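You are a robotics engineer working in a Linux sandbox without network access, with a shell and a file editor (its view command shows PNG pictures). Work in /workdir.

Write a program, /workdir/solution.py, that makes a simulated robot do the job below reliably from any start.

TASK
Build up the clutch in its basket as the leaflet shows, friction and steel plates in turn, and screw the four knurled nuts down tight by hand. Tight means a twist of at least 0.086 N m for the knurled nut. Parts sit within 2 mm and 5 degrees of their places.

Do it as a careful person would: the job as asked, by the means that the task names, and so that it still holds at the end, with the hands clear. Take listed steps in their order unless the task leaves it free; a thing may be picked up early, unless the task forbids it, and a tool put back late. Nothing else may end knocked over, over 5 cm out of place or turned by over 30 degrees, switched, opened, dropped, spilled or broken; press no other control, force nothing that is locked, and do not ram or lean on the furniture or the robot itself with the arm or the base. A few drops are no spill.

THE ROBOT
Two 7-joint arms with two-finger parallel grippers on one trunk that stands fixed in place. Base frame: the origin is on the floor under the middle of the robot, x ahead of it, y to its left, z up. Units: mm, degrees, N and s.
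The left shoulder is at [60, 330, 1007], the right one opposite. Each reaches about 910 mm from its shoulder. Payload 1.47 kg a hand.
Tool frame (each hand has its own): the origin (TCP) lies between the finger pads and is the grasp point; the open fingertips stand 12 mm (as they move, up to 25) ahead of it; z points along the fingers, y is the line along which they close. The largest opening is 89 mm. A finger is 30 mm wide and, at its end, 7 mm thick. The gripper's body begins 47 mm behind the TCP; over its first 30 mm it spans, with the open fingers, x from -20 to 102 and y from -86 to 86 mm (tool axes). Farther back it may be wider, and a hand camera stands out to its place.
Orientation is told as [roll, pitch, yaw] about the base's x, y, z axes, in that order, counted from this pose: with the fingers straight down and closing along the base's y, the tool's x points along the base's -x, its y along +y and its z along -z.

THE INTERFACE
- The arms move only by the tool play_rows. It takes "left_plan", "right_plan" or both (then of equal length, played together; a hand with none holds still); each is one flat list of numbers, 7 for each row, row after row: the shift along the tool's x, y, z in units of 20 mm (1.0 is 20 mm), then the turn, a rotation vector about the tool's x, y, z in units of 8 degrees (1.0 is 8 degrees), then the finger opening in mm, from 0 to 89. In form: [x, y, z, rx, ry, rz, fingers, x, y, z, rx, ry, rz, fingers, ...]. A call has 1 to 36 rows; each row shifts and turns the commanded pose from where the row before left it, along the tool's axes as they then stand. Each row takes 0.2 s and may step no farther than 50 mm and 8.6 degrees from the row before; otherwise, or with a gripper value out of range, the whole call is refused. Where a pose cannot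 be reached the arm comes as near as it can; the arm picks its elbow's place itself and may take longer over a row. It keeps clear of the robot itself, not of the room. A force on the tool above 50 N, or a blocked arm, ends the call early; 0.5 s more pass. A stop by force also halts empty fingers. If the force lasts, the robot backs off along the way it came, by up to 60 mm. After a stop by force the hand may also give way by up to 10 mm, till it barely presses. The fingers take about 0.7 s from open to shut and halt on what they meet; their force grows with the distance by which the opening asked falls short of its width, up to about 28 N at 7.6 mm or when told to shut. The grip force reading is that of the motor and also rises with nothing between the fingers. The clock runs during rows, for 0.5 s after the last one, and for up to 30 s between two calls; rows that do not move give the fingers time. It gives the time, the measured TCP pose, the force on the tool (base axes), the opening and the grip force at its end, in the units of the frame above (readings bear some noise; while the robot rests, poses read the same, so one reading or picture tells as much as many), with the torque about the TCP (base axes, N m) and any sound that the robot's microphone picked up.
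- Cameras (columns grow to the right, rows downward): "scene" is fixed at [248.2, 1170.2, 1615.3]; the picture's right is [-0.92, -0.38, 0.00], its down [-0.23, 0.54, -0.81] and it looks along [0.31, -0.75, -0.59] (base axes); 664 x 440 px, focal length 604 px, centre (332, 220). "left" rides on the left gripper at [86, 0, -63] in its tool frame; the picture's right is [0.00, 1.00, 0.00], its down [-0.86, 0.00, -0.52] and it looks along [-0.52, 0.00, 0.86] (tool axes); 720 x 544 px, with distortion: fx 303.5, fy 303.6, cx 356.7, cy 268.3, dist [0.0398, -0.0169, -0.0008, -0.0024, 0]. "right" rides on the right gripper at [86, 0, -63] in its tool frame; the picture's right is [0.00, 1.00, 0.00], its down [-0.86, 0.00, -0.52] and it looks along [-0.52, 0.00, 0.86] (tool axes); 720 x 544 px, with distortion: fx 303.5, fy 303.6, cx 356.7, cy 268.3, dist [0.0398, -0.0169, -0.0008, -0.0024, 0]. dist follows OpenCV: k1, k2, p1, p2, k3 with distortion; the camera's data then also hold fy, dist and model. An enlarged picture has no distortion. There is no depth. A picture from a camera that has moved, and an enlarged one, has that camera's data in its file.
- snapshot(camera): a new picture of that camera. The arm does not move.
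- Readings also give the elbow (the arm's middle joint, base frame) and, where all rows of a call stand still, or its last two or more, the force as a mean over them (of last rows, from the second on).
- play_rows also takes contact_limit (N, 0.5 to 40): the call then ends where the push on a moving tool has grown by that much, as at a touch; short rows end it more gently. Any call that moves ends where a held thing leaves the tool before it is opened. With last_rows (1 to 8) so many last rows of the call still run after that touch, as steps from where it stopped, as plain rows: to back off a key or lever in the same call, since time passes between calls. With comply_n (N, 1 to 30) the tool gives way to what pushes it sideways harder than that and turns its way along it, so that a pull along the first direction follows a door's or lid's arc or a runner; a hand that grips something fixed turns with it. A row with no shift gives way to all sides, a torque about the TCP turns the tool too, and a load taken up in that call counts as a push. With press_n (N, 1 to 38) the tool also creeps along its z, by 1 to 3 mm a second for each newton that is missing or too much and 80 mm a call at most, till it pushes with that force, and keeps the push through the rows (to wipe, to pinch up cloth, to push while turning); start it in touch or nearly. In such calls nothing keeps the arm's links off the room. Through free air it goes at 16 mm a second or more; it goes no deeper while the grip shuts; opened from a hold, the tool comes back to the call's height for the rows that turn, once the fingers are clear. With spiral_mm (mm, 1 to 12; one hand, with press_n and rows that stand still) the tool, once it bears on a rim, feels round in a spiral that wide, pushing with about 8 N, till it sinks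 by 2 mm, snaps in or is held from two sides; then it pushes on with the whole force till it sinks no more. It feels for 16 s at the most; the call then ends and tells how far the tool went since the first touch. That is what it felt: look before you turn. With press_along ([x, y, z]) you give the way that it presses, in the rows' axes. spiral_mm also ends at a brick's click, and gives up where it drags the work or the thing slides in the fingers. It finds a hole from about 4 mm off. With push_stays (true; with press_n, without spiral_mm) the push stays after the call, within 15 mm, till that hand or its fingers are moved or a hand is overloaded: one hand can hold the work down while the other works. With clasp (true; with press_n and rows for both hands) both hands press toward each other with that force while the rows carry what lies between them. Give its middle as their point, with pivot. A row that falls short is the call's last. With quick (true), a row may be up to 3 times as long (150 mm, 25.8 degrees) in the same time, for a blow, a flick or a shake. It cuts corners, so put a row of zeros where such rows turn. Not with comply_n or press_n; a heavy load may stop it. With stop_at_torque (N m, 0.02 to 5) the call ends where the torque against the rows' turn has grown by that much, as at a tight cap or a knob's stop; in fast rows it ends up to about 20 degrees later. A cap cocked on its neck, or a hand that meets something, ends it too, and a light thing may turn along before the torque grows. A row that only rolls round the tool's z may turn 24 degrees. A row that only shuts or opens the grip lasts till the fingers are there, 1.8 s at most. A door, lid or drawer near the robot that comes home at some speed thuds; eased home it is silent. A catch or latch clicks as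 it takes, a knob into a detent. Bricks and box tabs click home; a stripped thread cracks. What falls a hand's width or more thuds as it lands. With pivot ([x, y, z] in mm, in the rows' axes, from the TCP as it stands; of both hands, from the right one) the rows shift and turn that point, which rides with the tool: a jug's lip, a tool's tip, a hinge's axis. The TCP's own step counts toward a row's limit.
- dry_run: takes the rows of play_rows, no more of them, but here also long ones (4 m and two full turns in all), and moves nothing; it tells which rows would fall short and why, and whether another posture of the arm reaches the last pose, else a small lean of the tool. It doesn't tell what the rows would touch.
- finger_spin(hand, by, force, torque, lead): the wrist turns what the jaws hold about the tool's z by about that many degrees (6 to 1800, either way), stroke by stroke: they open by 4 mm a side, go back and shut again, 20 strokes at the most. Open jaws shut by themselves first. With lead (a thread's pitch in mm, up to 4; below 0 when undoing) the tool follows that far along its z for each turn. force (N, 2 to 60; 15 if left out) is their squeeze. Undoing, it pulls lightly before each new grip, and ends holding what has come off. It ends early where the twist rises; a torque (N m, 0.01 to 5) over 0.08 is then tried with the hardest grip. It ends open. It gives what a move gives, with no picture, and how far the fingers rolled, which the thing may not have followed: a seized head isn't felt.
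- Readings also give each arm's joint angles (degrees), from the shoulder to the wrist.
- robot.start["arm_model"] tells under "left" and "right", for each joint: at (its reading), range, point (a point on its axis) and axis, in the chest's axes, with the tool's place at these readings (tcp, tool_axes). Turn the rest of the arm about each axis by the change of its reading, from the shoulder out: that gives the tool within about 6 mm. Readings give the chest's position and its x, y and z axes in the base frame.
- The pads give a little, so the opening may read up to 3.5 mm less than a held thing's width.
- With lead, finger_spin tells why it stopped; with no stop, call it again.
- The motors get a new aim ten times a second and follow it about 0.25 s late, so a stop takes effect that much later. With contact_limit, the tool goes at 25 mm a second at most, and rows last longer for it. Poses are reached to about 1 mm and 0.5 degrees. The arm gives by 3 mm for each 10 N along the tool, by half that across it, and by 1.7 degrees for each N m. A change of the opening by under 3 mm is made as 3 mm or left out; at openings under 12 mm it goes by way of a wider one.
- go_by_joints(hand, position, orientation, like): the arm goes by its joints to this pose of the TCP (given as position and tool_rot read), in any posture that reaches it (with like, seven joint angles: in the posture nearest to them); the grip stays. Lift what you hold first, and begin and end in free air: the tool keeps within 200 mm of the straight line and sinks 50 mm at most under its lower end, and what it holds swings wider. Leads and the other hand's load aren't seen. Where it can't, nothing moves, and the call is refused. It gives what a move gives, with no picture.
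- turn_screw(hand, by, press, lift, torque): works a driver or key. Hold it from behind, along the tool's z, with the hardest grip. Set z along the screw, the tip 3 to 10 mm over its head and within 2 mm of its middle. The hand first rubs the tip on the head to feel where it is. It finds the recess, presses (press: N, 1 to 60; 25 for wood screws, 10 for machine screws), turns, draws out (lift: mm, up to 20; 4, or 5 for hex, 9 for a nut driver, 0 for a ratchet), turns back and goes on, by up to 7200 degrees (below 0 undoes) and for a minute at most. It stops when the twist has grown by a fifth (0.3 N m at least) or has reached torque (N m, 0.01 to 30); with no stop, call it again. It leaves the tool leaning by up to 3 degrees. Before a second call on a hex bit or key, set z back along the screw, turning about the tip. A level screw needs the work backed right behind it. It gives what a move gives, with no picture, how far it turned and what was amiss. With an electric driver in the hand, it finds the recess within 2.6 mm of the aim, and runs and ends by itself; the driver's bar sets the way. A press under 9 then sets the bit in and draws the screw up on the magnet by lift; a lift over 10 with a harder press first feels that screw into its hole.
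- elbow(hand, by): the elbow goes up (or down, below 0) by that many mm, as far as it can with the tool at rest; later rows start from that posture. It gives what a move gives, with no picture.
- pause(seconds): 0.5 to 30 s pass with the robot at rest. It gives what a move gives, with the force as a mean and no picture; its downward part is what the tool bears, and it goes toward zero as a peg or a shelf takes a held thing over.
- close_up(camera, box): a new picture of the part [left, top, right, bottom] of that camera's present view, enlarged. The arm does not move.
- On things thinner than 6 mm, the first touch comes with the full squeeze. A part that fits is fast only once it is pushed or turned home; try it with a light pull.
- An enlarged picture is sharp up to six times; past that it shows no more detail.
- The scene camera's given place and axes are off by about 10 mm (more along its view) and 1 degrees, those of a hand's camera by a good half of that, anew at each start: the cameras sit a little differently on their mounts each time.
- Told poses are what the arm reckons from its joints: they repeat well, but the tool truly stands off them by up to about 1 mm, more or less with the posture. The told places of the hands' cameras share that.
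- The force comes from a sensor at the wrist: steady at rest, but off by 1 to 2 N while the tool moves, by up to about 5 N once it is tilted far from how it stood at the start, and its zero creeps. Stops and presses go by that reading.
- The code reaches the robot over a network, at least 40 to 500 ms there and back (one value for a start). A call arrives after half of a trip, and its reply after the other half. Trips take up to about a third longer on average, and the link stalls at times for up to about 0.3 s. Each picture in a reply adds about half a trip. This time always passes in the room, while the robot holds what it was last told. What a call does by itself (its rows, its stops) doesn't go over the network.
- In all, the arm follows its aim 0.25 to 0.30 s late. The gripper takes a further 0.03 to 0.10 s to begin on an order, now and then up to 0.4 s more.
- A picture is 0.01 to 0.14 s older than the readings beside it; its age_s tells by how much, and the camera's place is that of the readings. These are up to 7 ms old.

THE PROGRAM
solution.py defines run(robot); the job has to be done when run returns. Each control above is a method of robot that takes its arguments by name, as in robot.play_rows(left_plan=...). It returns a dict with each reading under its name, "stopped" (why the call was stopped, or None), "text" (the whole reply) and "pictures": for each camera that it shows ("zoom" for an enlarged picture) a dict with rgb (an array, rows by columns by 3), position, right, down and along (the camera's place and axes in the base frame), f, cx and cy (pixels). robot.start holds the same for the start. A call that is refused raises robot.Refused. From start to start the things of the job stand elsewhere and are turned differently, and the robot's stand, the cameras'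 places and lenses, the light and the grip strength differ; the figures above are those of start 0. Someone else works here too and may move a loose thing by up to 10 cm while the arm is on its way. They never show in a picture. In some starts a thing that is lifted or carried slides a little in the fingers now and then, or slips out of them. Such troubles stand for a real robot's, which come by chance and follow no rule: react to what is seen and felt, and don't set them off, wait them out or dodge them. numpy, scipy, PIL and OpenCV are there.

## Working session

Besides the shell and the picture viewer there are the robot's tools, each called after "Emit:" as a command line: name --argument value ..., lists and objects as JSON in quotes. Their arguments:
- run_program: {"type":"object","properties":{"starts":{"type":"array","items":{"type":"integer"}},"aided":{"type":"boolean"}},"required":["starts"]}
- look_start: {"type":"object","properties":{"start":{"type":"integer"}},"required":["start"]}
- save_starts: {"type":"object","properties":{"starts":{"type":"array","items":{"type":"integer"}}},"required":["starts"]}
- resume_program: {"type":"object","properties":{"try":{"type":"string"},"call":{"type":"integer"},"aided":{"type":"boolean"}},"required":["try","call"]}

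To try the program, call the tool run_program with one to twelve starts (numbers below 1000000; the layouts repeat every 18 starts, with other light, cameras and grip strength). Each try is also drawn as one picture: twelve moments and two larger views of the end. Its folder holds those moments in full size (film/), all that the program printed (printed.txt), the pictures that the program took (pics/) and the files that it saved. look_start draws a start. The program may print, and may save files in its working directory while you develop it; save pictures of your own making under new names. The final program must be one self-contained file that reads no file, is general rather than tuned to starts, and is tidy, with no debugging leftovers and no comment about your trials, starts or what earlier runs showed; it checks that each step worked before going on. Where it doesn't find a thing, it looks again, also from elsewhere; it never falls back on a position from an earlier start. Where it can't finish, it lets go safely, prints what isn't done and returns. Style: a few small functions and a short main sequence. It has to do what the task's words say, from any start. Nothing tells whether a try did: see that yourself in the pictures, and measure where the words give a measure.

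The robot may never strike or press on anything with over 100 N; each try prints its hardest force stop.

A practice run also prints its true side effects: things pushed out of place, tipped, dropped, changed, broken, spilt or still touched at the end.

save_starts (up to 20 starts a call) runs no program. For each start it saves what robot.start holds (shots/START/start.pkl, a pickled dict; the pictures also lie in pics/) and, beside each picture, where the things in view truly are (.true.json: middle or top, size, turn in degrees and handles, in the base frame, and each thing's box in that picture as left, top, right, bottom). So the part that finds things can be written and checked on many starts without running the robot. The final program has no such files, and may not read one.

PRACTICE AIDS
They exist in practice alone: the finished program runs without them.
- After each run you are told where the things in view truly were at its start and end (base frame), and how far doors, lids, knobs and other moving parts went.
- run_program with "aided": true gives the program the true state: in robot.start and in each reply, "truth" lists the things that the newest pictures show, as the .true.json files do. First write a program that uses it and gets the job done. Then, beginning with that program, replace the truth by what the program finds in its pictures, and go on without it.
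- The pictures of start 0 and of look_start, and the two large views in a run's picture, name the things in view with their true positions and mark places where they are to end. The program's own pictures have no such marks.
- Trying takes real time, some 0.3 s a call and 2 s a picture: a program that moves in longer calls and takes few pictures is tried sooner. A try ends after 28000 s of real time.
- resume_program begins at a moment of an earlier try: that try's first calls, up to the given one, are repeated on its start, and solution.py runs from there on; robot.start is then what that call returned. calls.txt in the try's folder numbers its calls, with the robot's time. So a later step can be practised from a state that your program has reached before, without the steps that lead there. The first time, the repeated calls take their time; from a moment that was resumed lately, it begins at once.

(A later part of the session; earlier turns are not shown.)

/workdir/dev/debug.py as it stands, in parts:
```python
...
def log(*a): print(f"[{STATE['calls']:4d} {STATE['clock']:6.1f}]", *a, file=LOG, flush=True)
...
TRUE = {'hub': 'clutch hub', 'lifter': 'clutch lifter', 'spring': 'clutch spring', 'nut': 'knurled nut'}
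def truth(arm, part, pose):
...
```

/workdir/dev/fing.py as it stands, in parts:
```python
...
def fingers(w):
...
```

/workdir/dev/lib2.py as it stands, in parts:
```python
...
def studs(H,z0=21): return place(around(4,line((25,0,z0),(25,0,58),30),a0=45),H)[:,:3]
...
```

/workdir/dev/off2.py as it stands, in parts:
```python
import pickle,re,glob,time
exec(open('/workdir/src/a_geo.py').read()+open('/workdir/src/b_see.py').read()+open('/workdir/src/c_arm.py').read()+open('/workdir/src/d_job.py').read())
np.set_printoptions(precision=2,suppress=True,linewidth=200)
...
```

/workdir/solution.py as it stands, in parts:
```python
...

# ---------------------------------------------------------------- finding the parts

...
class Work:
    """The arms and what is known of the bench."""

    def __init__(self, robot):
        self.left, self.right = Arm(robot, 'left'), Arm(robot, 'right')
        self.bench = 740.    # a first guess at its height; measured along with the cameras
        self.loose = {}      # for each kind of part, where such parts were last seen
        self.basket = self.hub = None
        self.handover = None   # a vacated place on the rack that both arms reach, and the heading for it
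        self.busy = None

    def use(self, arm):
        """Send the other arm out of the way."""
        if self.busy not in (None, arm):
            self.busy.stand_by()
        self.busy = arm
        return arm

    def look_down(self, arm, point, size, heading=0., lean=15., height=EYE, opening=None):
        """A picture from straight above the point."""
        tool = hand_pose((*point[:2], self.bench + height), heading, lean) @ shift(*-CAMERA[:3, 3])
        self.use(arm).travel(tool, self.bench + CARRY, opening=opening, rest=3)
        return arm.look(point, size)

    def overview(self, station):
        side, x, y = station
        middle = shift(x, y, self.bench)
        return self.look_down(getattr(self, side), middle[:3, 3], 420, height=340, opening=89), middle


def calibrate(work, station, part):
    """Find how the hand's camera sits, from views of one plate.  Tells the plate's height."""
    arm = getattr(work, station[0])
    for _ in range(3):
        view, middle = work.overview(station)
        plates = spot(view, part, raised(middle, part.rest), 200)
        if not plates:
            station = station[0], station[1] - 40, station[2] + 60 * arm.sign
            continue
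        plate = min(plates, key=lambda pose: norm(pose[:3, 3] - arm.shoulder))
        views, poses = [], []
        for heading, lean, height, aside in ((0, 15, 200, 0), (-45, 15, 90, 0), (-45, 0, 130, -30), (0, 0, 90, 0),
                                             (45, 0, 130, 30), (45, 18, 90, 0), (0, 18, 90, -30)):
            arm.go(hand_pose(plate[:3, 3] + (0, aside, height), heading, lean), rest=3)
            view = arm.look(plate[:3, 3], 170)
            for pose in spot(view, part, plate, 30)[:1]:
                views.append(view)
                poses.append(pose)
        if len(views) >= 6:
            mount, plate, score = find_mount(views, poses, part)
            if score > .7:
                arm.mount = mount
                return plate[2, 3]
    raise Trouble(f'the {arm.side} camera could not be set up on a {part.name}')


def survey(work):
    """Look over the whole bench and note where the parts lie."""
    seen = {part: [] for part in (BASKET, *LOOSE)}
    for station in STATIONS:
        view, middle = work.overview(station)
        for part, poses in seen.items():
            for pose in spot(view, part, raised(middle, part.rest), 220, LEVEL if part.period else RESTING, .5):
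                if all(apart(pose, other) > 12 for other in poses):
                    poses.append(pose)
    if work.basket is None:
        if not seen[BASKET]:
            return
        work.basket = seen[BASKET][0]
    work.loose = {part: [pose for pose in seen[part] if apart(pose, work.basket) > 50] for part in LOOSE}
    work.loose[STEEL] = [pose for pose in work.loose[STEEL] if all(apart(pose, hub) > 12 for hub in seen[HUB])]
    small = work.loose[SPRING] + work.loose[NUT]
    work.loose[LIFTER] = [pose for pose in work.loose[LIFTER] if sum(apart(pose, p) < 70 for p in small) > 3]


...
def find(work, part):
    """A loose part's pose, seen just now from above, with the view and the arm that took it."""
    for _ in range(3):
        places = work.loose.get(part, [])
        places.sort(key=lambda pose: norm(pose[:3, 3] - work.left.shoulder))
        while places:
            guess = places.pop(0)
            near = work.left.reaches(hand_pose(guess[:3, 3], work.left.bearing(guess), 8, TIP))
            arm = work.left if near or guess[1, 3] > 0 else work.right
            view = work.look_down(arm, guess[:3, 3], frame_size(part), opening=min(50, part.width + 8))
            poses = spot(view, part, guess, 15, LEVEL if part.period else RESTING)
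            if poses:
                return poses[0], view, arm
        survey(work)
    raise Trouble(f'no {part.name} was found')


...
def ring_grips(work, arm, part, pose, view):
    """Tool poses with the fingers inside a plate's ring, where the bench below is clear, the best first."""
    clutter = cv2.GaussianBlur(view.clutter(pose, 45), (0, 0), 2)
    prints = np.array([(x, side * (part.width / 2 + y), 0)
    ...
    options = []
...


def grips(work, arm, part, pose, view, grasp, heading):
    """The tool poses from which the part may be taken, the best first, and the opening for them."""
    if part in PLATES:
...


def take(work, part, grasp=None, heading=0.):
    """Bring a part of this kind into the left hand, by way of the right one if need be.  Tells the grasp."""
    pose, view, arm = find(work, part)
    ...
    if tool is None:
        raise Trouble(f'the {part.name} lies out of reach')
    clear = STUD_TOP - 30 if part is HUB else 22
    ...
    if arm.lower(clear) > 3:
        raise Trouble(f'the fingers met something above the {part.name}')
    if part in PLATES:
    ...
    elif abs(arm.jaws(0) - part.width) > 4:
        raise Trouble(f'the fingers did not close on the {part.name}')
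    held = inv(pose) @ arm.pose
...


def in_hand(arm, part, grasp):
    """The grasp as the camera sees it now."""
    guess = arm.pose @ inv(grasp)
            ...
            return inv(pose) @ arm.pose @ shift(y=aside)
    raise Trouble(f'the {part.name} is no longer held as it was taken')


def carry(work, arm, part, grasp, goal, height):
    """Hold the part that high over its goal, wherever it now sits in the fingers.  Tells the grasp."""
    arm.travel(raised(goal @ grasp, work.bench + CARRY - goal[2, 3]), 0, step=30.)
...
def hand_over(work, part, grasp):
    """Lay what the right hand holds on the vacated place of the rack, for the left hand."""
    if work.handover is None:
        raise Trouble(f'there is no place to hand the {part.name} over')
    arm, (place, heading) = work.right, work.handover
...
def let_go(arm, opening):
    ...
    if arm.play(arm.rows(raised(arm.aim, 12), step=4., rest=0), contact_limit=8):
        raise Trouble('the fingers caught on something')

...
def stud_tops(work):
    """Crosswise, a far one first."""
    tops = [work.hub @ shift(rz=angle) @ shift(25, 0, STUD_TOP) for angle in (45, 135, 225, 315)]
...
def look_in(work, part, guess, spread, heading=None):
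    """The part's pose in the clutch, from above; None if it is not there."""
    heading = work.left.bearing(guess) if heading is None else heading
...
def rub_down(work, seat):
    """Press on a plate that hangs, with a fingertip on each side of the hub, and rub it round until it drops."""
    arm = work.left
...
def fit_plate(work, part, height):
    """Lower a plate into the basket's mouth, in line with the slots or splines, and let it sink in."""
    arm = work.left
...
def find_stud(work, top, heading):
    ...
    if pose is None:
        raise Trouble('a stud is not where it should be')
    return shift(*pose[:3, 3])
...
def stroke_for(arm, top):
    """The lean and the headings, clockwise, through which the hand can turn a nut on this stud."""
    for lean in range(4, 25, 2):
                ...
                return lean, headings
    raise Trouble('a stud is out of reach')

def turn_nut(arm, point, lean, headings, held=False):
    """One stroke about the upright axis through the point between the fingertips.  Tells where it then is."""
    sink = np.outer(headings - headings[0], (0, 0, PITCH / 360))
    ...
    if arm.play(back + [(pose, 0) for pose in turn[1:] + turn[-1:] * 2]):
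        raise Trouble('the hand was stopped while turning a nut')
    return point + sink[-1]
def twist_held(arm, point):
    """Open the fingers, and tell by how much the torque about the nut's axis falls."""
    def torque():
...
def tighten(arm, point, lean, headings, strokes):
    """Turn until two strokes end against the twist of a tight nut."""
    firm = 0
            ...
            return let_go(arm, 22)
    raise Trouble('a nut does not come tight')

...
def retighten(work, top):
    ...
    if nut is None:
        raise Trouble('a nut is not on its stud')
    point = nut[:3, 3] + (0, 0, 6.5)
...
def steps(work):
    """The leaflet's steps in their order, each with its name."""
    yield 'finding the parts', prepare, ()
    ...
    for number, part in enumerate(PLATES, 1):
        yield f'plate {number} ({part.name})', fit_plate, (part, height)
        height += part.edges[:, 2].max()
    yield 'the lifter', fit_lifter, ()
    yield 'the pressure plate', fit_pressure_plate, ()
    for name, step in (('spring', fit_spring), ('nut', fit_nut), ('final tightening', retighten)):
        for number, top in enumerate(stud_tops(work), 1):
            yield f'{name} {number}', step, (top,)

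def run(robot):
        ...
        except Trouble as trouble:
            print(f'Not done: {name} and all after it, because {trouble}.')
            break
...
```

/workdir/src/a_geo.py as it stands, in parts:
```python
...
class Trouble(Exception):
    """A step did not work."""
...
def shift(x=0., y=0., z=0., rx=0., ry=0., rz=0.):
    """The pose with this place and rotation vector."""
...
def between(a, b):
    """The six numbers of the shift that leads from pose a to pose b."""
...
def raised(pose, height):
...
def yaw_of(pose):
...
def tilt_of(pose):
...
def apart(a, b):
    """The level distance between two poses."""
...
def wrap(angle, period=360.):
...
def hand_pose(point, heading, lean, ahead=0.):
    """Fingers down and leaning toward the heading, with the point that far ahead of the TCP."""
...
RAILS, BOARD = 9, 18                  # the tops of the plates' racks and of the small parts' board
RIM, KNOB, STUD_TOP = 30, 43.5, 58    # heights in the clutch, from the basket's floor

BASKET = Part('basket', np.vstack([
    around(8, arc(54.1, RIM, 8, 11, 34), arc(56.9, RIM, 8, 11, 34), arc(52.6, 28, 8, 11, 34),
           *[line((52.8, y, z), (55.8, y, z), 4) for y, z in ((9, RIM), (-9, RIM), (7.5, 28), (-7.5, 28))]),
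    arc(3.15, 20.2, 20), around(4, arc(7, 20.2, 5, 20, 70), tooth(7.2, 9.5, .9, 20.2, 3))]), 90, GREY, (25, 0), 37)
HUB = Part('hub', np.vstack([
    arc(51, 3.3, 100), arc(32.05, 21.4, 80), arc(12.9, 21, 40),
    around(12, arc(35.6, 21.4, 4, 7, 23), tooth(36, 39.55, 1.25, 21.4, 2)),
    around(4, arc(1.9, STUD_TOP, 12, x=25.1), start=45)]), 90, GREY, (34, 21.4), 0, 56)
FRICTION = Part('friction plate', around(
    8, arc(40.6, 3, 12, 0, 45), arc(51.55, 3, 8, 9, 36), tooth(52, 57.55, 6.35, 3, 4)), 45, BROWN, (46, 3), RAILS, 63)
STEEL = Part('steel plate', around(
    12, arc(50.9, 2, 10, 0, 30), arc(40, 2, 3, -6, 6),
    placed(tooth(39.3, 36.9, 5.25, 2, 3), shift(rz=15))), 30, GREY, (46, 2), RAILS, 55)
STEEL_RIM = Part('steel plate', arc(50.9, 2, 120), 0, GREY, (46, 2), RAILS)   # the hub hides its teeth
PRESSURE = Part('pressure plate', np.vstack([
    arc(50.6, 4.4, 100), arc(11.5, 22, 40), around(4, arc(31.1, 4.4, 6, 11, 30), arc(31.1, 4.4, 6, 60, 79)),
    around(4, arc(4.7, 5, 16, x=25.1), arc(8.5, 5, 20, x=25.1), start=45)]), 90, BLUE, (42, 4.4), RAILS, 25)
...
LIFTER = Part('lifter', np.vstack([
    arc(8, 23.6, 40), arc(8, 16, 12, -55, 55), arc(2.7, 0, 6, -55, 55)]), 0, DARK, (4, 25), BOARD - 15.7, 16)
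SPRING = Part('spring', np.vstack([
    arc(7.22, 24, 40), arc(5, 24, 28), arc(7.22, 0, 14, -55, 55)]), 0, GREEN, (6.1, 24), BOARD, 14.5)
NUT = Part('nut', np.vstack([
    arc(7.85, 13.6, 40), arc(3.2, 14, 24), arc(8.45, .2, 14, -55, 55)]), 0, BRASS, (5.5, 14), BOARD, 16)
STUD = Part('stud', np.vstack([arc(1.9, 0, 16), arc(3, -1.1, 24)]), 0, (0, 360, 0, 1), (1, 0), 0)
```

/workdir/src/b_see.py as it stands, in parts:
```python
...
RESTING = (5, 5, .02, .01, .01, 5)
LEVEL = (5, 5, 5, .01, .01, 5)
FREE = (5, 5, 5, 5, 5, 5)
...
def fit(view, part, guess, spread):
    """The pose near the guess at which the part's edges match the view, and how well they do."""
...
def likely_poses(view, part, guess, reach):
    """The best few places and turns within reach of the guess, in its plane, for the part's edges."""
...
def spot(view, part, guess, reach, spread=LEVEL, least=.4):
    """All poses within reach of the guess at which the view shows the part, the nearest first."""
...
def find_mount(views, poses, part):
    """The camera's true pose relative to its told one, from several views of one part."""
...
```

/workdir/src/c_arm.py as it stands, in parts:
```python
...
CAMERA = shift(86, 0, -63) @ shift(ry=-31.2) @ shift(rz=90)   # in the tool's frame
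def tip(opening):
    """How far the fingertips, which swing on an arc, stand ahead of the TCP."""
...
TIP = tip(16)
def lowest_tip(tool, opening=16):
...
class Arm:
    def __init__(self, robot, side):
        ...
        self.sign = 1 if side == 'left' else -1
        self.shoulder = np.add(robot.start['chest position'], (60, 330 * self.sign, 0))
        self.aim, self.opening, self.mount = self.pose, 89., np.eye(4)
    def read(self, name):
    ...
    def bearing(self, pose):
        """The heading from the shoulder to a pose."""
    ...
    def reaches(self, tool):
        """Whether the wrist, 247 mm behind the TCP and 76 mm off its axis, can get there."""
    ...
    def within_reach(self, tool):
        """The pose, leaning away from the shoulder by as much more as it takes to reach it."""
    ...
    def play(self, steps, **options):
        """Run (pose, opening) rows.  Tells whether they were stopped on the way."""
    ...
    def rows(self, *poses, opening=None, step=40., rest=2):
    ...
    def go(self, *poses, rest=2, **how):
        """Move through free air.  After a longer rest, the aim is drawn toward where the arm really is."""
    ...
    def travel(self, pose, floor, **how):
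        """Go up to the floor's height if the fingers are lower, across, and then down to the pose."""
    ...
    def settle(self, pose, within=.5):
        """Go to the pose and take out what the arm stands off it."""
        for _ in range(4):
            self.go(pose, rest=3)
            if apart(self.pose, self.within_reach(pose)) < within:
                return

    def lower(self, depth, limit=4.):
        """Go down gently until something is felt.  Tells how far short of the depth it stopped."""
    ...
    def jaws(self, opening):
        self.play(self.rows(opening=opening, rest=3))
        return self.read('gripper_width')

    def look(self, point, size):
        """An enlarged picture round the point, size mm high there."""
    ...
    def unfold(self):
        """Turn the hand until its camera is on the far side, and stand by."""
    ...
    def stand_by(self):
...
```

```bash
cd /workdir; cat > src/d_job.py <<'E'


# ---------------------------------------------------------------- finding the parts

PLATES = (FRICTION, STEEL, FRICTION, STEEL, FRICTION, STEEL, FRICTION)
LOOSE = (HUB, FRICTION, STEEL, PRESSURE, SPRING, NUT, LIFTER)
EYE, CARRY, CLEAR = 235, 112, 66    # above the bench: the camera for a look, a load, and all loose things
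STATIONS = (('right', 690, -170), ('left', 690, 430), ('left', 690, 130))


class Work:
    """The arms and what is known of the bench."""

    def __init__(self, robot):
        self.left, self.right = Arm(robot, 'left'), Arm(robot, 'right')
        self.bench = 740.      # a first guess at its height; measured along with the cameras
        self.loose = {}        # for each kind of part, where such parts were last seen
        self.basket = self.hub = None
        self.handover = None   # a vacated place on the rack that both arms reach, and the heading for it
        self.busy = None       # the arm that is over the bench
        self.taken = None      # the part that it holds, where it took it and the tool's pose there

    def use(self, arm):
        """Send the other arm out of the way."""
        if self.busy not in (None, arm):
            self.busy.stand_by()
        self.busy = arm
        return arm

    def look_down(self, arm, point, size, heading=0., lean=15., height=EYE, opening=None):
        """A picture from straight above the point."""
        tool = hand_pose((*point[:2], self.bench + height), heading, lean) @ shift(*-CAMERA[:3, 3])
        self.use(arm).travel(tool, self.bench + CARRY, opening=opening, rest=3)
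        return arm.look(point, size)

    def overview(self, station):
        side, x, y = station
        middle = shift(x, y, self.bench)
        return self.look_down(getattr(self, side), middle[:3, 3], 420, height=340, opening=89), middle


def calibrate(work, station, part):
    """Find how the hand's camera sits, from views of one plate.  Tells the plate's height."""
    arm = getattr(work, station[0])
    for _ in range(3):
        view, middle = work.overview(station)
        plates = spot(view, part, raised(middle, part.rest), 200)
        if not plates:
            station = station[0], station[1] - 40, station[2] + 60 * arm.sign
            continue
        plate = min(plates, key=lambda pose: norm(pose[:3, 3] - arm.shoulder))
        views, poses = [], []
        for heading, lean, height, aside in ((0, 15, 200, 0), (-45, 15, 90, 0), (-45, 0, 130, -30), (0, 0, 90, 0),
                                             (45, 0, 130, 30), (45, 18, 90, 0), (0, 18, 90, -30)):
            arm.go(hand_pose(plate[:3, 3] + (0, aside, height), heading, lean), rest=3)
            view = arm.look(plate[:3, 3], 170)
            for pose in spot(view, part, plate, 30)[:1]:
                views.append(view)
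                poses.append(pose)
        if len(views) >= 6:
            mount, plate, score = find_mount(views, poses, part)
            if score > .7:
                arm.mount = mount
                return plate[2, 3]
    raise Trouble(f'the {arm.side} camera could not be set up on a {part.name}')


def survey(work):
    """Look over the whole bench and note where the parts lie."""
    seen = {part: [] for part in (BASKET, *LOOSE)}
    for station in STATIONS:
        view, middle = work.overview(station)
        for part, poses in seen.items():
            for pose in spot(view, part, raised(middle, part.rest), 220, LEVEL if part.period else RESTING, .5):
                if all(apart(pose, other) > 12 for other in poses):
                    poses.append(pose)
    if work.basket is None:
        if not seen[BASKET]:
            return
        work.basket = seen[BASKET][0]
    work.loose = {part: [pose for pose in seen[part] if apart(pose, work.basket) > 50] for part in LOOSE}
    work.loose[STEEL] = [pose for pose in work.loose[STEEL] if all(apart(pose, hub) > 12 for hub in seen[HUB])]
    small = work.loose[SPRING] + work.loose[NUT]
    work.loose[LIFTER] = [pose for pose in work.loose[LIFTER] if sum(12 < apart(pose, p) < 70 for p in small) > 3]


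def frame_size(part):
    return 170 if part.radius > 20 else 60


def find(work, part):
    """A loose part's pose, seen just now from above, with the view and the arm that took it."""
    for _ in range(3):
        places = work.loose.get(part, [])
        places.sort(key=lambda pose: (apart(pose, work.basket) > 50, norm(pose[:3, 3] - work.left.shoulder)))
        while places:
            guess = places.pop(0)
            near = work.left.reaches(hand_pose(guess[:3, 3], work.left.bearing(guess), 8, TIP))
            arm = work.left if near or guess[1, 3] > 0 else work.right
            view = work.look_down(arm, guess[:3, 3], frame_size(part), opening=min(44, part.width + 8))
            poses = spot(view, part, guess, 15, LEVEL if part.period else RESTING)
            if poses:
                return poses[0], view, arm
        survey(work)
    raise Trouble(f'no {part.name} was found')


# ---------------------------------------------------------------- taking and carrying
# A grasp is the tool's pose in the frame of the part that it holds.  The ring plates are held
# from within by spreading the fingers, so that they stay level when let go; all else is pinched.

def free_opening(part):
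    return part.width + (-6 if part in PLATES else 6)


def turned_to(heading, part, pose, grasp):
    """The part at this pose or a like one, turned so that the tool is headed as nearly as can be that way."""
    turn = wrap(heading - yaw_of(pose @ grasp))
    return pose @ shift(rz=part.period * round(turn / part.period) if part.period else turn)


def ring_grips(work, arm, part, pose, view):
    """Tool poses with the fingers inside a plate's ring, where the bench below is clear, the best first."""
    clutter = cv2.GaussianBlur(view.clutter(pose, 45), (0, 0), 2)
    prints = np.array([(x, side * (part.width / 2 + y), 0)
                       for x in (-20, -16, -8, 0, 8, 16, 20) for y in (-4, 0, 4) for side in (1, -1)])
    options = []
    for heading in range(-60, 61, 3):
        turn = heading - yaw_of(pose)
        if part is STEEL and abs(wrap(turn, part.period)) > 9:    # the fingers would meet the studs
            continue
        x, y, _ = np.round(prints @ shift(rz=turn)[:3, :3].T).astype(int).T + 45
        for lean in range(10 if arm is work.left else 4, 25):
            depth = 2 + 15 * np.tan(np.radians(lean))
            tool = pose @ hand_pose(part.middle[:3] / 2, turn, lean, tip(part.width) - depth)
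            tool = raised(tool, max(0, work.bench - lowest_tip(tool, part.width - 11)))
            options.append((100 * clutter[y, x].mean() + lean + abs(heading) / 20, tool))
    return [tool for _, tool in sorted(options, key=lambda option: option[0])]


def grips(work, arm, part, pose, view, grasp, heading):
    """The tool poses from which the part may be taken, the best first, and the opening for them."""
    if part in PLATES:
        return ring_grips(work, arm, part, pose, view), part.width - 11
    if arm is work.right:
        return [hand_pose(pose[:3, 3] + (0, 0, 13), 0, lean, TIP) for lean in (8, 12, 16)], 40
    opening = {HUB: 75, PRESSURE: 36}.get(part, part.width + 9)
    return [turned_to(arm.bearing(pose) if part.period else heading, part, pose, grasp) @ grasp], opening


def descend(work, arm, tool, opening=None):
    """Go over all loose things to the tool's pose, feeling the way down.  Tells whether it got there."""
    height = max(36, work.bench + CLEAR - lowest_tip(tool, opening or 16))
    arm.travel(raised(tool, height), work.bench + CARRY, opening=opening, rest=3)
    arm.settle(raised(tool, height), 1)
    if arm.lower(height - 3) > 2:
        return False
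    arm.go(tool, step=3., rest=0)
    return True


def take(work, part, grasp=None, heading=0.):
    """Bring a part of this kind into the left hand, by way of the right one if need be.  Tells the grasp."""
    pose, view, arm = find(work, part)
    tools, opening = grips(work, arm, part, pose, view, grasp, heading)
    tool = next(filter(arm.reaches, tools), None)
    work.loose[part].append(pose)
    if tool is None:
        raise Trouble(f'the {part.name} lies out of reach')
    if not descend(work, arm, tool, opening):
        raise Trouble(f'the fingers met something above the {part.name}')
    work.taken = part, pose, tool
    if part in PLATES:
        arm.jaws(part.width + 8)
    elif abs(arm.jaws(0) - part.width) > 4:
        raise Trouble(f'the fingers did not close on the {part.name}')
    work.loose[part].pop()
    held = inv(pose) @ arm.pose
    arm.go(raised(arm.aim, 20), step=8., rest=0)
    arm.go(raised(arm.aim, work.bench + CARRY - 20 - pose[2, 3]), step=25., rest=0)
    if arm is work.right:
        hand_over(work, part, held)
        return take(work, part, grasp, heading)
    if part is STEEL and work.handover is None:
        work.handover = shift(*pose[:3, 3]), yaw_of(tool)
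    return held


def in_hand(arm, part, grasp):
    """The grasp as the camera sees it now."""
    guess = arm.pose @ inv(grasp)
    if part in PLATES or abs(arm.read('gripper_width') - part.width) < 4:
        view = arm.look(guess @ part.middle, 150 if part.period else 50)
        spread = FREE if part.period else (.1, 2, 3, .5, 1, .01)
        starts = [guess] + (likely_poses(view, part, guess, 12)[:1] if part.period else [])
        fits = [fit(view, part, raised(start, up), spread) for start in starts for up in (0, 2, -2)]
        pose, score = max(fits, key=lambda result: result[1])
        if score > .35:
            aside = between(arm.pose, pose)[1]    # fingers let a thing go midway between them
            return inv(pose) @ arm.pose @ shift(y=aside)
    raise Trouble(f'the {part.name} is no longer held as it was taken')


def carry(work, arm, part, grasp, goal, height):
    """Hold the part that high over its goal, wherever it now sits in the fingers.  Tells the grasp."""
    arm.travel(raised(goal @ grasp, work.bench + CARRY - goal[2, 3]), 0, step=30.)
    seen = in_hand(arm, part, grasp)
    for _ in range(3):
        grasp = seen
        arm.settle(raised(goal @ grasp, height), .8 if part in PLATES else .5)
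        seen = in_hand(arm, part, grasp)
        slid = between(inv(grasp), inv(seen))
        if norm(slid[:3]) < 1.5 and norm(slid[3:]) < 3:
            return grasp
    raise Trouble(f'the {part.name} keeps sliding in the fingers')


def let_go(work, opening):
    """Free what is held and draw the fingers up, with a feel for anything that comes along."""
    arm = work.busy
    arm.jaws(opening)
    work.taken = None
    if arm.play(arm.rows(raised(arm.aim, 12), step=4., rest=0), contact_limit=8):
        raise Trouble('the fingers caught on something')


def hand_over(work, part, grasp):
    """Lay what the right hand holds on the vacated place of the rack, for the left hand."""
    if work.handover is None:
        raise Trouble(f'there is no place to hand the {part.name} over')
    arm, (place, heading) = work.right, work.handover
    goal = place @ shift(rz=wrap(heading - yaw_of(grasp)))
    carry(work, arm, part, grasp, goal, 20)
    arm.lower(20, 3)
    let_go(work, free_opening(part))
    work.loose[part].append(goal)


def put_back(work):
    """Lay down whatever the hand may still hold at the place where it was taken."""
    if work.taken:
        (part, pose, tool), arm = work.taken, work.busy
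        if part in PLATES or arm.read('gripper_width') > 4:
            descend(work, arm, tool)
        work.loose[part].append(pose)
        let_go(work, free_opening(part))


# ---------------------------------------------------------------- building up the clutch

def stud_tops(work):
    """Crosswise, a far one first."""
    tops = [work.hub @ shift(rz=angle) @ shift(25, 0, STUD_TOP) for angle in (45, 135, 225, 315)]
    far = int(np.argmax([norm(top[:3, 3] - work.left.shoulder) for top in tops]))
    return [shift(*tops[(far + k) % 4][:3, 3]) for k in (0, 2, 1, 3)]


def look_in(work, part, guess, spread, heading=None, reach=5):
    """The part's pose in the clutch, from above; None if it is not there."""
    heading = work.left.bearing(guess) if heading is None else heading
    view = work.look_down(work.left, (guess @ part.middle)[:3], frame_size(part) - 20, heading)
    poses = spot(view, part, guess, reach, spread, .35)
    return poses[0] if poses else None


def install(work, part, seat, put, play):
    """Put a part in until it is seen to lie at its seat's height, within the play.  Tells its pose."""
    def seen():
        pose = look_in(work, STEEL_RIM if part is STEEL else part, seat, FREE if part.period else LEVEL)
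        return pose, pose is not None and abs(pose[2, 3] - seat[2, 3]) < play and tilt_of(pose) < 2.5

    for _ in range(4):
        try:
            put(work, part, seat)
        except Trouble as trouble:
            print(f'Trying again: {trouble}.')
            put_back(work)
        pose, seated = seen()
        for _ in range(3):
            if pose is not None and not seated and part in PLATES:
                rub_down(work, seat)
                pose, seated = seen()
        if seated:
            return pose
        if pose is not None:
            work.loose[part].append(pose)
    raise Trouble(f'the {part.name} could not be seated')


def put_hub(work, part, seat):
    arm = work.left
    grasp = take(work, part, hand_pose((0, 0, 46), 45, 12, 7))
    carry(work, arm, part, grasp, turned_to(arm.bearing(seat), part, seat, grasp), RIM + 5)
    arm.lower(RIM + 8, 6)
    let_go(work, 66)


def put_plate(work, part, seat):
    """Lower a plate into the basket's mouth, in line with the slots or splines, and let it sink in."""
    arm = work.left
    grasp = take(work, part)
    carry(work, arm, part, grasp, turned_to(0, part, seat, grasp), work.hub[2, 3] + RIM + 12 - seat[2, 3])
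    arm.lower(lowest_tip(arm.aim, free_opening(part)) - work.hub[2, 3] - SPLINES - 1.5)
    let_go(work, free_opening(part))


def rub_down(work, seat):
    """Press on a plate that hangs, with a fingertip on each side of the hub, and rub it round until it drops."""
    arm = work.left
    tool = hand_pose(work.hub[:3, 3] + (2, 0, RIM + 12), yaw_of(work.basket), 9, tip(83))
    arm.travel(tool, work.bench + CARRY, opening=83, step=15., rest=3)
    arm.lower(lowest_tip(arm.aim, 83) - seat[2, 3])
    turns = np.arange(24) * np.pi / 4
    ring = [shift(1.5 * np.cos(a), 1.5 * np.sin(a)) @ arm.aim @ shift(rz=2 * np.sin(a / 3)) for a in turns]
    arm.play([(pose, 83) for pose in [arm.aim] * 4 + ring + [arm.aim] * 2], press_n=6)
    let_go(work, 83)


def put_lifter(work, part, seat):
    """The pads hold it near their front edge, so that their backings pass behind the studs."""
    arm = work.left
    heading = arm.bearing(seat) + wrap(yaw_of(work.hub) + 45 - arm.bearing(seat), 90)
    grasp = take(work, part, hand_pose((0, 0, 21), 0, 8, TIP) @ shift(-10.5), heading)
    carry(work, arm, part, grasp, turned_to(heading, part, seat, grasp), 40)
    arm.lower(42)
    let_go(work, 21)


def put_pressure_plate(work, part, seat):
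    arm, height = work.left, work.hub[2, 3] + STUD_TOP + 5 - seat[2, 3]
    grasp = take(work, part, hand_pose((0, 0, 13), 45, 8, TIP) @ shift(-11))
    carry(work, arm, part, grasp, turned_to(arm.bearing(seat), part, seat, grasp), height)
    arm.lower(height + 2)
    let_go(work, 29)


def put_spring(work, part, seat):
    arm, heading = work.left, work.left.bearing(seat)
    grasp = take(work, part, hand_pose((0, 0, 15), 0, 16, TIP), heading)
    carry(work, arm, part, grasp, turned_to(heading, part, seat, grasp), work.hub[2, 3] + STUD_TOP + 5 - seat[2, 3])
    arm.lower(lowest_tip(arm.aim) - work.hub[2, 3] - KNOB - 2.5, 3)
    let_go(work, 21)


def find_stud(work, top, heading=None):
    for turn in (0, 20, -20):
        pose = look_in(work, STUD, top, RESTING, (work.left.bearing(top) if heading is None else heading) + turn)
        if pose is not None:
            return shift(*pose[:3, 3])
    raise Trouble('a stud is not where it should be')


def fit_hub(work):
    basket = look_in(work, BASKET, work.basket, LEVEL, -45)
    if basket is None:
        raise Trouble('the basket is not where it was seen')
    work.basket = basket
    hub = install(work, HUB, basket, put_hub, 3)
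    work.hub = shift(*hub[:3, 3], rz=yaw_of(hub))


def fit_plate(work, part, height):
    seat = shift(*work.hub[:3, 3], rz=yaw_of(work.basket if part is FRICTION else work.hub))
    install(work, part, raised(seat, height), put_plate, 1.6)


def fit_lifter(work):
    install(work, LIFTER, raised(work.hub, 6), put_lifter, 7)


def fit_pressure_plate(work):
    install(work, PRESSURE, raised(work.hub, 22.5), put_pressure_plate, 2)


def fit_spring(work, top):
    install(work, SPRING, raised(find_stud(work, top), 27.5 - STUD_TOP), put_spring, 7)


# ---------------------------------------------------------------- the nuts

PITCH = 1.     # mm a turn
TIGHT = .1     # N m, with a margin over what is asked


def stroke_for(arm, top):
    """The lean and the headings, clockwise, through which the hand can turn a nut on this stud."""
    for lean in range(4, 25, 2):
        for sweep in (119, 102, 85):
            headings = arm.bearing(top) + np.arange(sweep / 2, -sweep / 2 - 1, -8.5)
            if all(arm.reaches(hand_pose(top[:3, 3] + (0, 0, 12), heading, lean, TIP)) for heading in headings):
                return lean, headings
    raise Trouble('a stud is out of reach')


def turn_nut(arm, point, lean, headings, held=False):
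    """One stroke about the upright axis through the point between the fingertips.  Tells where it then is."""
    sink = np.outer(headings - headings[0], (0, 0, PITCH / 360))
    turn = [hand_pose(point + down, heading, lean, TIP) for heading, down in zip(headings, sink)]
    back = [] if held else [(arm.aim, 22)] * 2 + [(pose, 22) for pose in turn[-2::-1]] + [(turn[0], 0)] * 3
    if arm.play(back + [(pose, 0) for pose in turn[1:] + turn[-1:] * 2]):
        raise Trouble('the hand was stopped while turning a nut')
    return point + sink[-1]


def twist_held(arm, point):
    """Open the fingers, and tell by how much the torque about the nut's axis falls."""
    def torque():
        return (arm.read('moment') + np.cross(arm.read('position') - point, arm.read('force')) / 1000)[2]

    before = torque()
    arm.jaws(22)
    return before - torque()


def tighten(work, point, lean, headings, strokes):
    """Turn until two strokes end against the twist of a tight nut."""
    firm = 0
    for _ in range(strokes):
        point = turn_nut(work.left, point, lean, headings)
        firm += twist_held(work.left, point) > TIGHT
        if firm == 2:
            return let_go(work, 22)
    raise Trouble('a nut does not come tight')


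def fit_nut(work, top):
    arm = work.left
    lean, headings = stroke_for(arm, top)
    top = find_stud(work, top, headings[len(headings) // 2])
    grasp = take(work, NUT, hand_pose((0, 0, 6.5), 0, lean, TIP), headings[0])
    carry(work, arm, NUT, grasp, turned_to(headings[0], NUT, top, grasp), 4)
    arm.lower(9, 3)
    point = turn_nut(arm, (arm.aim @ shift(z=TIP))[:3, 3], lean, headings, held=True)
    work.taken = None
    point[:2] = top[:2, 3]
    sweep = headings[0] - headings[-1]
    for _ in range(int(3.5 * 360 / sweep)):
        point = turn_nut(arm, point, lean, headings)
    tighten(work, point, lean, headings, int(3 * 360 / sweep))


def retighten(work, top):
    arm = work.left
    lean, headings = stroke_for(arm, top)
    nut = look_in(work, NUT, raised(top, -7.5), RESTING)
    if nut is None:
        raise Trouble('a nut is not on its stud')
    point = nut[:3, 3] + (0, 0, 6.5)
    arm.travel(hand_pose(point + (0, 0, 18), headings[-1], lean, TIP), work.bench + CARRY, opening=22, rest=3)
    arm.lower(18)
    tighten(work, point, lean, headings, 6)


# ---------------------------------------------------------------- the job

def prepare(work):
    work.right.unfold()
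    work.left.unfold()
    work.bench = calibrate(work, STATIONS[1], FRICTION) - RAILS
    calibrate(work, STATIONS[0], STEEL)
    survey(work)


def steps(work):
    """The leaflet's steps in their order, each with its name."""
    yield 'finding the parts', prepare, ()
    yield 'the hub', fit_hub, ()
    height = 4.4
    for number, part in enumerate(PLATES, 1):
        yield f'plate {number} ({part.name})', fit_plate, (part, height)
        height += part.edges[:, 2].max()
    yield 'the lifter', fit_lifter, ()
    yield 'the pressure plate', fit_pressure_plate, ()
    for name, step in (('spring', fit_spring), ('nut', fit_nut), ('final tightening', retighten)):
        for number, top in enumerate(stud_tops(work), 1):
            yield f'{name} {number}', step, (top,)


def run(robot):
    work = Work(robot)
    for name, step, arguments in steps(work):
        try:
            step(work, *arguments)
        except Trouble as trouble:
            print(f'Not done: {name} and all after it, because {trouble}.')
            put_back(work)
            break
    work.busy.stand_by()
E
python3 - <<'E'
p='/workdir/src/a_geo.py'; s=open(p).read()
s=s.replace("RIM, KNOB, STUD_TOP = 30, 43.5, 58    # heights in the clutch, from the basket's floor","SPLINES, RIM, KNOB, STUD_TOP = 21.4, 30, 43.5, 58    # heights in the clutch, from the basket's floor")
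open(p,'w').write(s)
p='/workdir/src/c_arm.py'; s=open(p).read()
s=s.replace('''        for _ in range(4):
            self.go(pose, rest=3)
            if apart(self.pose, self.within_reach(pose)) < within:
                return
''','''        for _ in range(4):
            if norm((self.pose - self.within_reach(pose))[:3, 3] * (1, 1, .5)) > within:
                self.go(pose, rest=3)
''')
open(p,'w').write(s)
E
cat > dev/x1.py <<'E'
_install = install
def install(work, part, seat, *a):
    p = _install(work, part, seat, *a)
    if TRUTH:
        t = [t for t in STATE['robot'].snapshot(camera='left').get('truth', []) if norm(np.array(t['centre'][:2]) - seat[:2, 3]) < 10 and t['name'] == TRUE.get(part.name, part.name)]
        log('  TRUTH', [(t['name'][:10], t['centre'], t['tilt']) for t in t][-1:])
    return p
_turn_nut = turn_nut
def turn_nut(arm, point, lean, headings, held=False):
    if held: log('   nut contact', truth(arm, NUT, arm.pose @ shift(z=TIP)), point)
    r = _turn_nut(arm, point, lean, headings, held)
    if held:
        a = arm.aim; f = arm.read('force'); arm.go(raised(a, 1.5), rest=2); log('   tug', arm.read('force') - f, truth(arm, NUT, arm.pose @ shift(z=TIP))); arm.go(a, rest=0)
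    return r
E
python3 dev/build.py --stop "nut 2" --truth --extra dev/x1.py
```

```text
(no output)
```

Emit:
run_program --starts '[5,6,7,9,10,11]' --aided true

```text
start 5: the program ran to its end; ended at 833 s after 495 calls; force stops 0; side effects: none; picture: runs/027_start5/film.png
truly, at the start (base frame, mm): clutch hub middle [615.0, 223.0, 769.0], turned -70.0 degrees; friction plate middle [618.0, 362.0, 751.0], turned -68.0 degrees; steel plate middle [635.0, -87.0, 750.0], turned -83.0 degrees; friction plate middle [618.0, 502.0, 751.0], turned -68.0 degrees; steel plate middle [635.0, -227.0, 750.0], turned -69.0 degrees; friction plate middle [762.0, 362.0, 751.0], turned -68.0 degrees; steel plate middle [779.0, -87.0, 750.0], turned -55.0 degrees; friction plate middle [762.0, 502.0, 751.0], turned -68.0 degrees; pressure plate middle [779.0, -227.0, 760.0], turned -80.0 degrees; clutch lifter middle [617.0, 70.0, 755.0], turned -95.0 degrees; clutch spring middle [614.0, 30.0, 770.0], turned -95.0 degrees; clutch spring middle [665.0, 106.0, 770.0], turned -95.0 degrees; clutch spring middle [661.0, 66.0, 770.0], turned -95.0 degrees; clutch spring middle [658.0, 26.0, 770.0], turned -95.0 degrees; knurled nut middle [577.0, 114.0, 765.0], turned 175.0 degrees; knurled nut middle [574.0, 74.0, 765.0], turned 175.0 degrees
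truly, at the end (base frame, mm): clutch hub middle [785.0, 160.0, 805.0], turned -92.0 degrees; friction plate middle [785.0, 160.0, 782.0], turned -91.0 degrees; friction plate middle [785.0, 160.0, 787.0], turned -91.0 degrees; friction plate middle [785.0, 160.0, 792.0], turned -90.0 degrees; friction plate middle [785.0, 160.0, 797.0], turned -46.0 degrees; pressure plate middle [785.0, 160.0, 809.0], turned -91.0 degrees; clutch spring middle [804.0, 142.0, 815.0], turned -92.0 degrees; clutch spring middle [768.0, 176.0, 815.0], turned -91.0 degrees; clutch spring middle [804.0, 177.0, 815.0], turned -91.0 degrees; clutch spring middle [768.0, 142.0, 815.0], turned -91.0 degrees; knurled nut middle [802.0, 141.0, 834.0], turned 125.0 degrees; knurled nut middle [573.0, 74.0, 765.0], turned 175.0 degrees; knurled nut middle [570.0, 34.0, 765.0], turned 175.0 degrees; knurled nut middle [621.0, 110.0, 765.0], turned 175.0 degrees; sprocket carrier middle [685.0, -390.0, 829.0], turned -90.0 degrees; plate rest middle [690.0, 432.0, 744.0], turned -90.0 degrees
Not done: nut 1 and all after it, because a nut does not come tight.

start 6: the program ran to its end; ended at 653 s after 456 calls; force stops 0; side effects: none; picture: runs/027_start6/film.png
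truly, at the start (base frame, mm): clutch hub middle [615.0, 223.0, 769.0], turned -70.0 degrees; friction plate middle [618.0, 362.0, 751.0], turned -68.0 degrees; steel plate middle [619.0, -49.0, 750.0], turned -86.0 degrees; friction plate middle [618.0, 502.0, 751.0], turned -68.0 degrees; steel plate middle [613.0, -188.0, 750.0], turned -72.0 degrees; friction plate middle [762.0, 362.0, 751.0], turned -68.0 degrees; steel plate middle [763.0, -56.0, 750.0], turned -58.0 degrees; friction plate middle [762.0, 502.0, 751.0], turned -68.0 degrees; pressure plate middle [756.0, -196.0, 760.0], turned -83.0 degrees; clutch lifter middle [615.0, 88.0, 755.0], turned -90.0 degrees; clutch spring middle [615.0, 48.0, 770.0], turned -90.0 degrees; clutch spring middle [659.0, 128.0, 770.0], turned -90.0 degrees; clutch spring middle [659.0, 88.0, 770.0], turned -90.0 degrees; clutch spring middle [659.0, 48.0, 770.0], turned -90.0 degrees; knurled nut middle [571.0, 128.0, 765.0], turned 180.0 degrees; knurled nut middle [571.0, 88.0, 765.0], turned 180.0 degrees
truly, at the end (base frame, mm): clutch hub middle [785.0, 160.0, 805.0], turned -90.0 degrees; friction plate middle [785.0, 160.0, 782.0], turned -90.0 degrees; friction plate middle [785.0, 160.0, 792.0], turned -90.0 degrees; friction plate middle [785.0, 159.0, 797.0], turned -45.0 degrees; pressure plate middle [786.0, 159.0, 810.0], turned -90.0 degrees; clutch spring middle [802.0, 143.0, 816.0], turned -92.0 degrees; clutch spring middle [768.0, 177.0, 816.0], turned -90.0 degrees; clutch spring middle [802.0, 177.0, 816.0], turned -90.0 degrees; clutch spring middle [768.0, 142.0, 816.0], turned -93.0 degrees; knurled nut middle [571.0, 128.0, 765.0], turned 180.0 degrees; knurled nut middle [571.0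, 88.0, 765.0], turned 180.0 degrees; knurled nut middle [571.0, 48.0, 765.0], turned 180.0 degrees; knurled nut middle [615.0, 128.0, 765.0], turned 180.0 degrees; sprocket carrier middle [685.0, -390.0, 829.0], turned -90.0 degrees; plate rest middle [690.0, 432.0, 744.0], turned -90.0 degrees; parts board middle [615.0, 88.0, 749.0], turned -90.0 degrees
Not done: nut 1 and all after it, because no nut was found.

start 7: the program ran to its end; ended at 824 s after 502 calls; force stops 0; side effects: none; picture: runs/027_start7/film.png
truly, at the start (base frame, mm): clutch hub middle [615.0, 223.0, 769.0], turned -70.0 degrees; friction plate middle [618.0, 362.0, 751.0], turned -67.0 degrees; steel plate middle [630.0, -59.0, 750.0], turned -84.0 degrees; friction plate middle [618.0, 502.0, 751.0], turned -67.0 degrees; steel plate middle [628.0, -199.0, 750.0], turned -70.0 degrees; friction plate middle [762.0, 362.0, 751.0], turned -67.0 degrees; steel plate middle [774.0, -61.0, 750.0], turned -56.0 degrees; friction plate middle [762.0, 502.0, 751.0], turned -67.0 degrees; pressure plate middle [772.0, -201.0, 760.0], turned -81.0 degrees; clutch lifter middle [589.0, 78.0, 755.0], turned -92.0 degrees; clutch spring middle [588.0, 38.0, 770.0], turned -92.0 degrees; clutch spring middle [635.0, 116.0, 770.0], turned -92.0 degrees; clutch spring middle [633.0, 76.0, 770.0], turned -92.0 degrees; clutch spring middle [632.0, 36.0, 770.0], turned -92.0 degrees; knurled nut middle [547.0, 119.0, 765.0], turned 178.0 degrees; knurled nut middle [545.0, 79.0, 765.0], turned 178.0 degrees
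truly, at the end (base frame, mm): clutch hub middle [785.0, 160.0, 805.0], turned -91.0 degrees; friction plate middle [785.0, 160.0, 782.0], turned -91.0 degrees; friction plate middle [785.0, 160.0, 787.0], turned -90.0 degrees; friction plate middle [785.0, 160.0, 792.0], turned -45.0 degrees; friction plate middle [785.0, 161.0, 797.0], turned -90.0 degrees; pressure plate middle [786.0, 160.0, 809.0], turned -90.0 degrees; clutch spring middle [804.0, 143.0, 815.0], turned -94.0 degrees; clutch spring middle [768.0, 178.0, 816.0], turned -90.0 degrees; clutch spring middle [803.0, 178.0, 815.0], turned -90.0 degrees; clutch spring middle [768.0, 142.0, 815.0], turned -90.0 degrees; knurled nut middle [803.0, 142.0, 834.0], turned 167.0 degrees; knurled nut middle [545.0, 79.0, 765.0], turned 178.0 degrees; knurled nut middle [544.0, 39.0, 765.0], turned 178.0 degrees; knurled nut middle [590.0, 117.0, 765.0], turned 178.0 degrees; sprocket carrier middle [685.0, -390.0, 829.0], turned -90.0 degrees; plate rest middle [690.0, 432.0, 744.0], turned -90.0 degrees
Trying again: the fingers met something above the steel plate.
Not done: nut 1 and all after it, because a nut does not come tight.

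start 9: the program ran to its end; ended at 437 s after 230 calls; force stops 0; side effects: none; picture: runs/027_start9/film.png
truly, at the start (base frame, mm): clutch hub middle [615.0, 223.0, 769.0], turned -70.0 degrees; friction plate middle [611.0, 368.0, 751.0], turned -70.0 degrees; steel plate middle [637.0, -58.0, 750.0], turned -95.0 degrees; friction plate middle [617.0, 508.0, 751.0], turned -70.0 degrees; steel plate middle [608.0, -195.0, 750.0], turned -81.0 degrees; friction plate middle [755.0, 362.0, 751.0], turned -70.0 degrees; steel plate middle [778.0, -87.0, 750.0], turned -67.0 degrees; friction plate middle [761.0, 502.0, 751.0], turned -70.0 degrees; pressure plate middle [749.0, -224.0, 760.0], turned -92.0 degrees; clutch lifter middle [615.0, 88.0, 755.0], turned -90.0 degrees; clutch spring middle [615.0, 48.0, 770.0], turned -90.0 degrees; clutch spring middle [659.0, 128.0, 770.0], turned -90.0 degrees; clutch spring middle [659.0, 88.0, 770.0], turned -90.0 degrees; clutch spring middle [659.0, 48.0, 770.0], turned -90.0 degrees; knurled nut middle [571.0, 128.0, 765.0], turned 180.0 degrees; knurled nut middle [571.0, 88.0, 765.0], turned 180.0 degrees
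truly, at the end (base frame, mm): clutch hub middle [785.0, 160.0, 805.0], turned -91.0 degrees; friction plate middle [785.0, 160.0, 782.0], turned -44.0 degrees; steel plate middle [785.0, 160.0, 784.0], turned -89.0 degrees; friction plate middle [617.0, 508.0, 751.0], turned -70.0 degrees; steel plate middle [785.0, 160.0, 786.0], turned -60.0 degrees; friction plate middle [755.0, 362.0, 751.0], turned -70.0 degrees; steel plate middle [778.0, -87.0, 750.0], turned -67.0 degrees; friction plate middle [761.0, 502.0, 751.0], turned -70.0 degrees; clutch lifter middle [615.0, 88.0, 755.0], turned -90.0 degrees; clutch spring middle [615.0, 48.0, 770.0], turned -90.0 degrees; clutch spring middle [659.0, 128.0, 770.0], turned -90.0 degrees; clutch spring middle [659.0, 88.0, 770.0], turned -90.0 degrees; clutch spring middle [659.0, 48.0, 770.0], turned -90.0 degrees; knurled nut middle [571.0, 128.0, 765.0], turned 180.0 degrees; knurled nut middle [571.0, 88.0, 765.0], turned 180.0 degrees; knurled nut middle [571.0, 48.0, 765.0], turned 180.0 degrees
Trying again: the steel plate is no longer held as it was taken.
Trying again: the fingers met something above the steel plate.
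Trying again: the fingers met something above the steel plate.
Not done: plate 2 (steel plate) and all after it, because the steel plate could not be seated.

start 10: the program ran to its end; ended at 602 s after 304 calls; force stops 1, the hardest at 50 N; side effects: none; picture: runs/027_start10/film.png
truly, at the start (base frame, mm): clutch hub middle [634.0, 212.0, 769.0], turned -75.0 degrees; friction plate middle [622.0, 365.0, 751.0], turned -64.0 degrees; steel plate middle [639.0, -55.0, 750.0], turned -95.0 degrees; friction plate middle [613.0, 505.0, 751.0], turned -64.0 degrees; steel plate middle [610.0, -192.0, 750.0], turned -81.0 degrees; friction plate middle [765.0, 374.0, 751.0], turned -64.0 degrees; steel plate middle [780.0, -85.0, 750.0], turned -67.0 degrees; friction plate middle [757.0, 513.0, 751.0], turned -64.0 degrees; pressure plate middle [751.0, -222.0, 760.0], turned -92.0 degrees; clutch lifter middle [625.0, 77.0, 755.0], turned -90.0 degrees; clutch spring middle [625.0, 37.0, 770.0], turned -90.0 degrees; clutch spring middle [669.0, 117.0, 770.0], turned -90.0 degrees; clutch spring middle [669.0, 77.0, 770.0], turned -90.0 degrees; clutch spring middle [669.0, 37.0, 770.0], turned -90.0 degrees; knurled nut middle [581.0, 117.0, 765.0], turned 180.0 degrees; knurled nut middle [581.0, 77.0, 765.0], turned 180.0 degrees
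truly, at the end (base frame, mm): clutch hub middle [785.0, 159.0, 805.0], turned -90.0 degrees; friction plate middle [785.0, 159.0, 782.0], turned -45.0 degrees; steel plate middle [785.0, 159.0, 784.0], turned -90.0 degrees; friction plate middle [785.0, 159.0, 787.0], turned -45.0 degrees; steel plate middle [785.0, 159.0, 789.0], turned -59.0 degrees; friction plate middle [765.0, 374.0, 751.0], turned -64.0 degrees; steel plate middle [780.0, -85.0, 750.0], turned -67.0 degrees; friction plate middle [757.0, 513.0, 751.0], turned -64.0 degrees; pressure plate middle [751.0, -222.0, 760.0], turned -92.0 degrees; clutch lifter middle [625.0, 77.0, 755.0], turned -90.0 degrees; clutch spring middle [625.0, 37.0, 770.0], turned -90.0 degrees; clutch spring middle [669.0, 117.0, 770.0], turned -90.0 degrees; clutch spring middle [669.0, 77.0, 770.0], turned -90.0 degrees; knurled nut middle [581.0, 117.0, 765.0], turned 180.0 degrees; knurled nut middle [581.0, 77.0, 765.0], turned 180.0 degrees; knurled nut middle [581.0, 37.0, 765.0], turned 180.0 degrees
Trying again: the fingers met something above the steel plate.
Trying again: the left arm was stopped on its way.
Trying again: the fingers met something above the steel plate.
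Trying again: the fingers met something above the steel plate.
Not done: plate 4 (steel plate) and all after it, because the steel plate could not be seated.

start 11: the program ran to its end; ended at 923 s after 486 calls; force stops 0; side effects: none; picture: runs/027_start11/film.png
truly, at the start (base frame, mm): clutch hub middle [617.0, 225.0, 769.0], turned -79.0 degrees; friction plate middle [611.0, 372.0, 751.0], turned -66.0 degrees; steel plate middle [655.0, -66.0, 750.0], turned -95.0 degrees; friction plate middle [607.0, 512.0, 751.0], turned -66.0 degrees; steel plate middle [625.0, -203.0, 750.0], turned -81.0 degrees; friction plate middle [754.0, 375.0, 751.0], turned -66.0 degrees; steel plate middle [796.0, -96.0, 750.0], turned -67.0 degrees; friction plate middle [751.0, 515.0, 751.0], turned -66.0 degrees; pressure plate middle [766.0, -233.0, 760.0], turned -92.0 degrees; clutch lifter middle [634.0, 75.0, 755.0], turned -91.0 degrees; clutch spring middle [634.0, 35.0, 770.0], turned -91.0 degrees; clutch spring middle [679.0, 114.0, 770.0], turned -91.0 degrees; clutch spring middle [678.0, 74.0, 770.0], turned -91.0 degrees; clutch spring middle [678.0, 34.0, 770.0], turned -91.0 degrees; knurled nut middle [591.0, 116.0, 765.0], turned 179.0 degrees; knurled nut middle [590.0, 76.0, 765.0], turned 179.0 degrees
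truly, at the end (base frame, mm): clutch hub middle [785.0, 160.0, 805.0], turned -92.0 degrees; friction plate middle [785.0, 160.0, 782.0], turned -46.0 degrees; friction plate middle [785.0, 160.0, 787.0], turned -46.0 degrees; friction plate middle [785.0, 160.0, 792.0], turned -45.0 degrees; friction plate middle [785.0, 160.0, 797.0], turned -45.0 degrees; pressure plate middle [785.0, 160.0, 809.0], turned -91.0 degrees; clutch spring middle [803.0, 142.0, 815.0], turned -95.0 degrees; clutch spring middle [768.0, 178.0, 816.0], turned -91.0 degrees; clutch spring middle [803.0, 177.0, 815.0], turned -91.0 degrees; clutch spring middle [767.0, 142.0, 815.0], turned -94.0 degrees; knurled nut middle [802.0, 141.0, 834.0], turned -160.0 degrees; knurled nut middle [590.0, 75.0, 765.0], turned 179.0 degrees; knurled nut middle [635.0, 115.0, 765.0], turned 179.0 degrees; sprocket carrier middle [685.0, -390.0, 829.0], turned -90.0 degrees; plate rest middle [681.0, 443.0, 744.0], turned -89.0 degrees; plate rest middle [710.0, -150.0, 744.0], turned -102.0 degrees
Not done: nut 1 and all after it, because a nut does not come tight.
```

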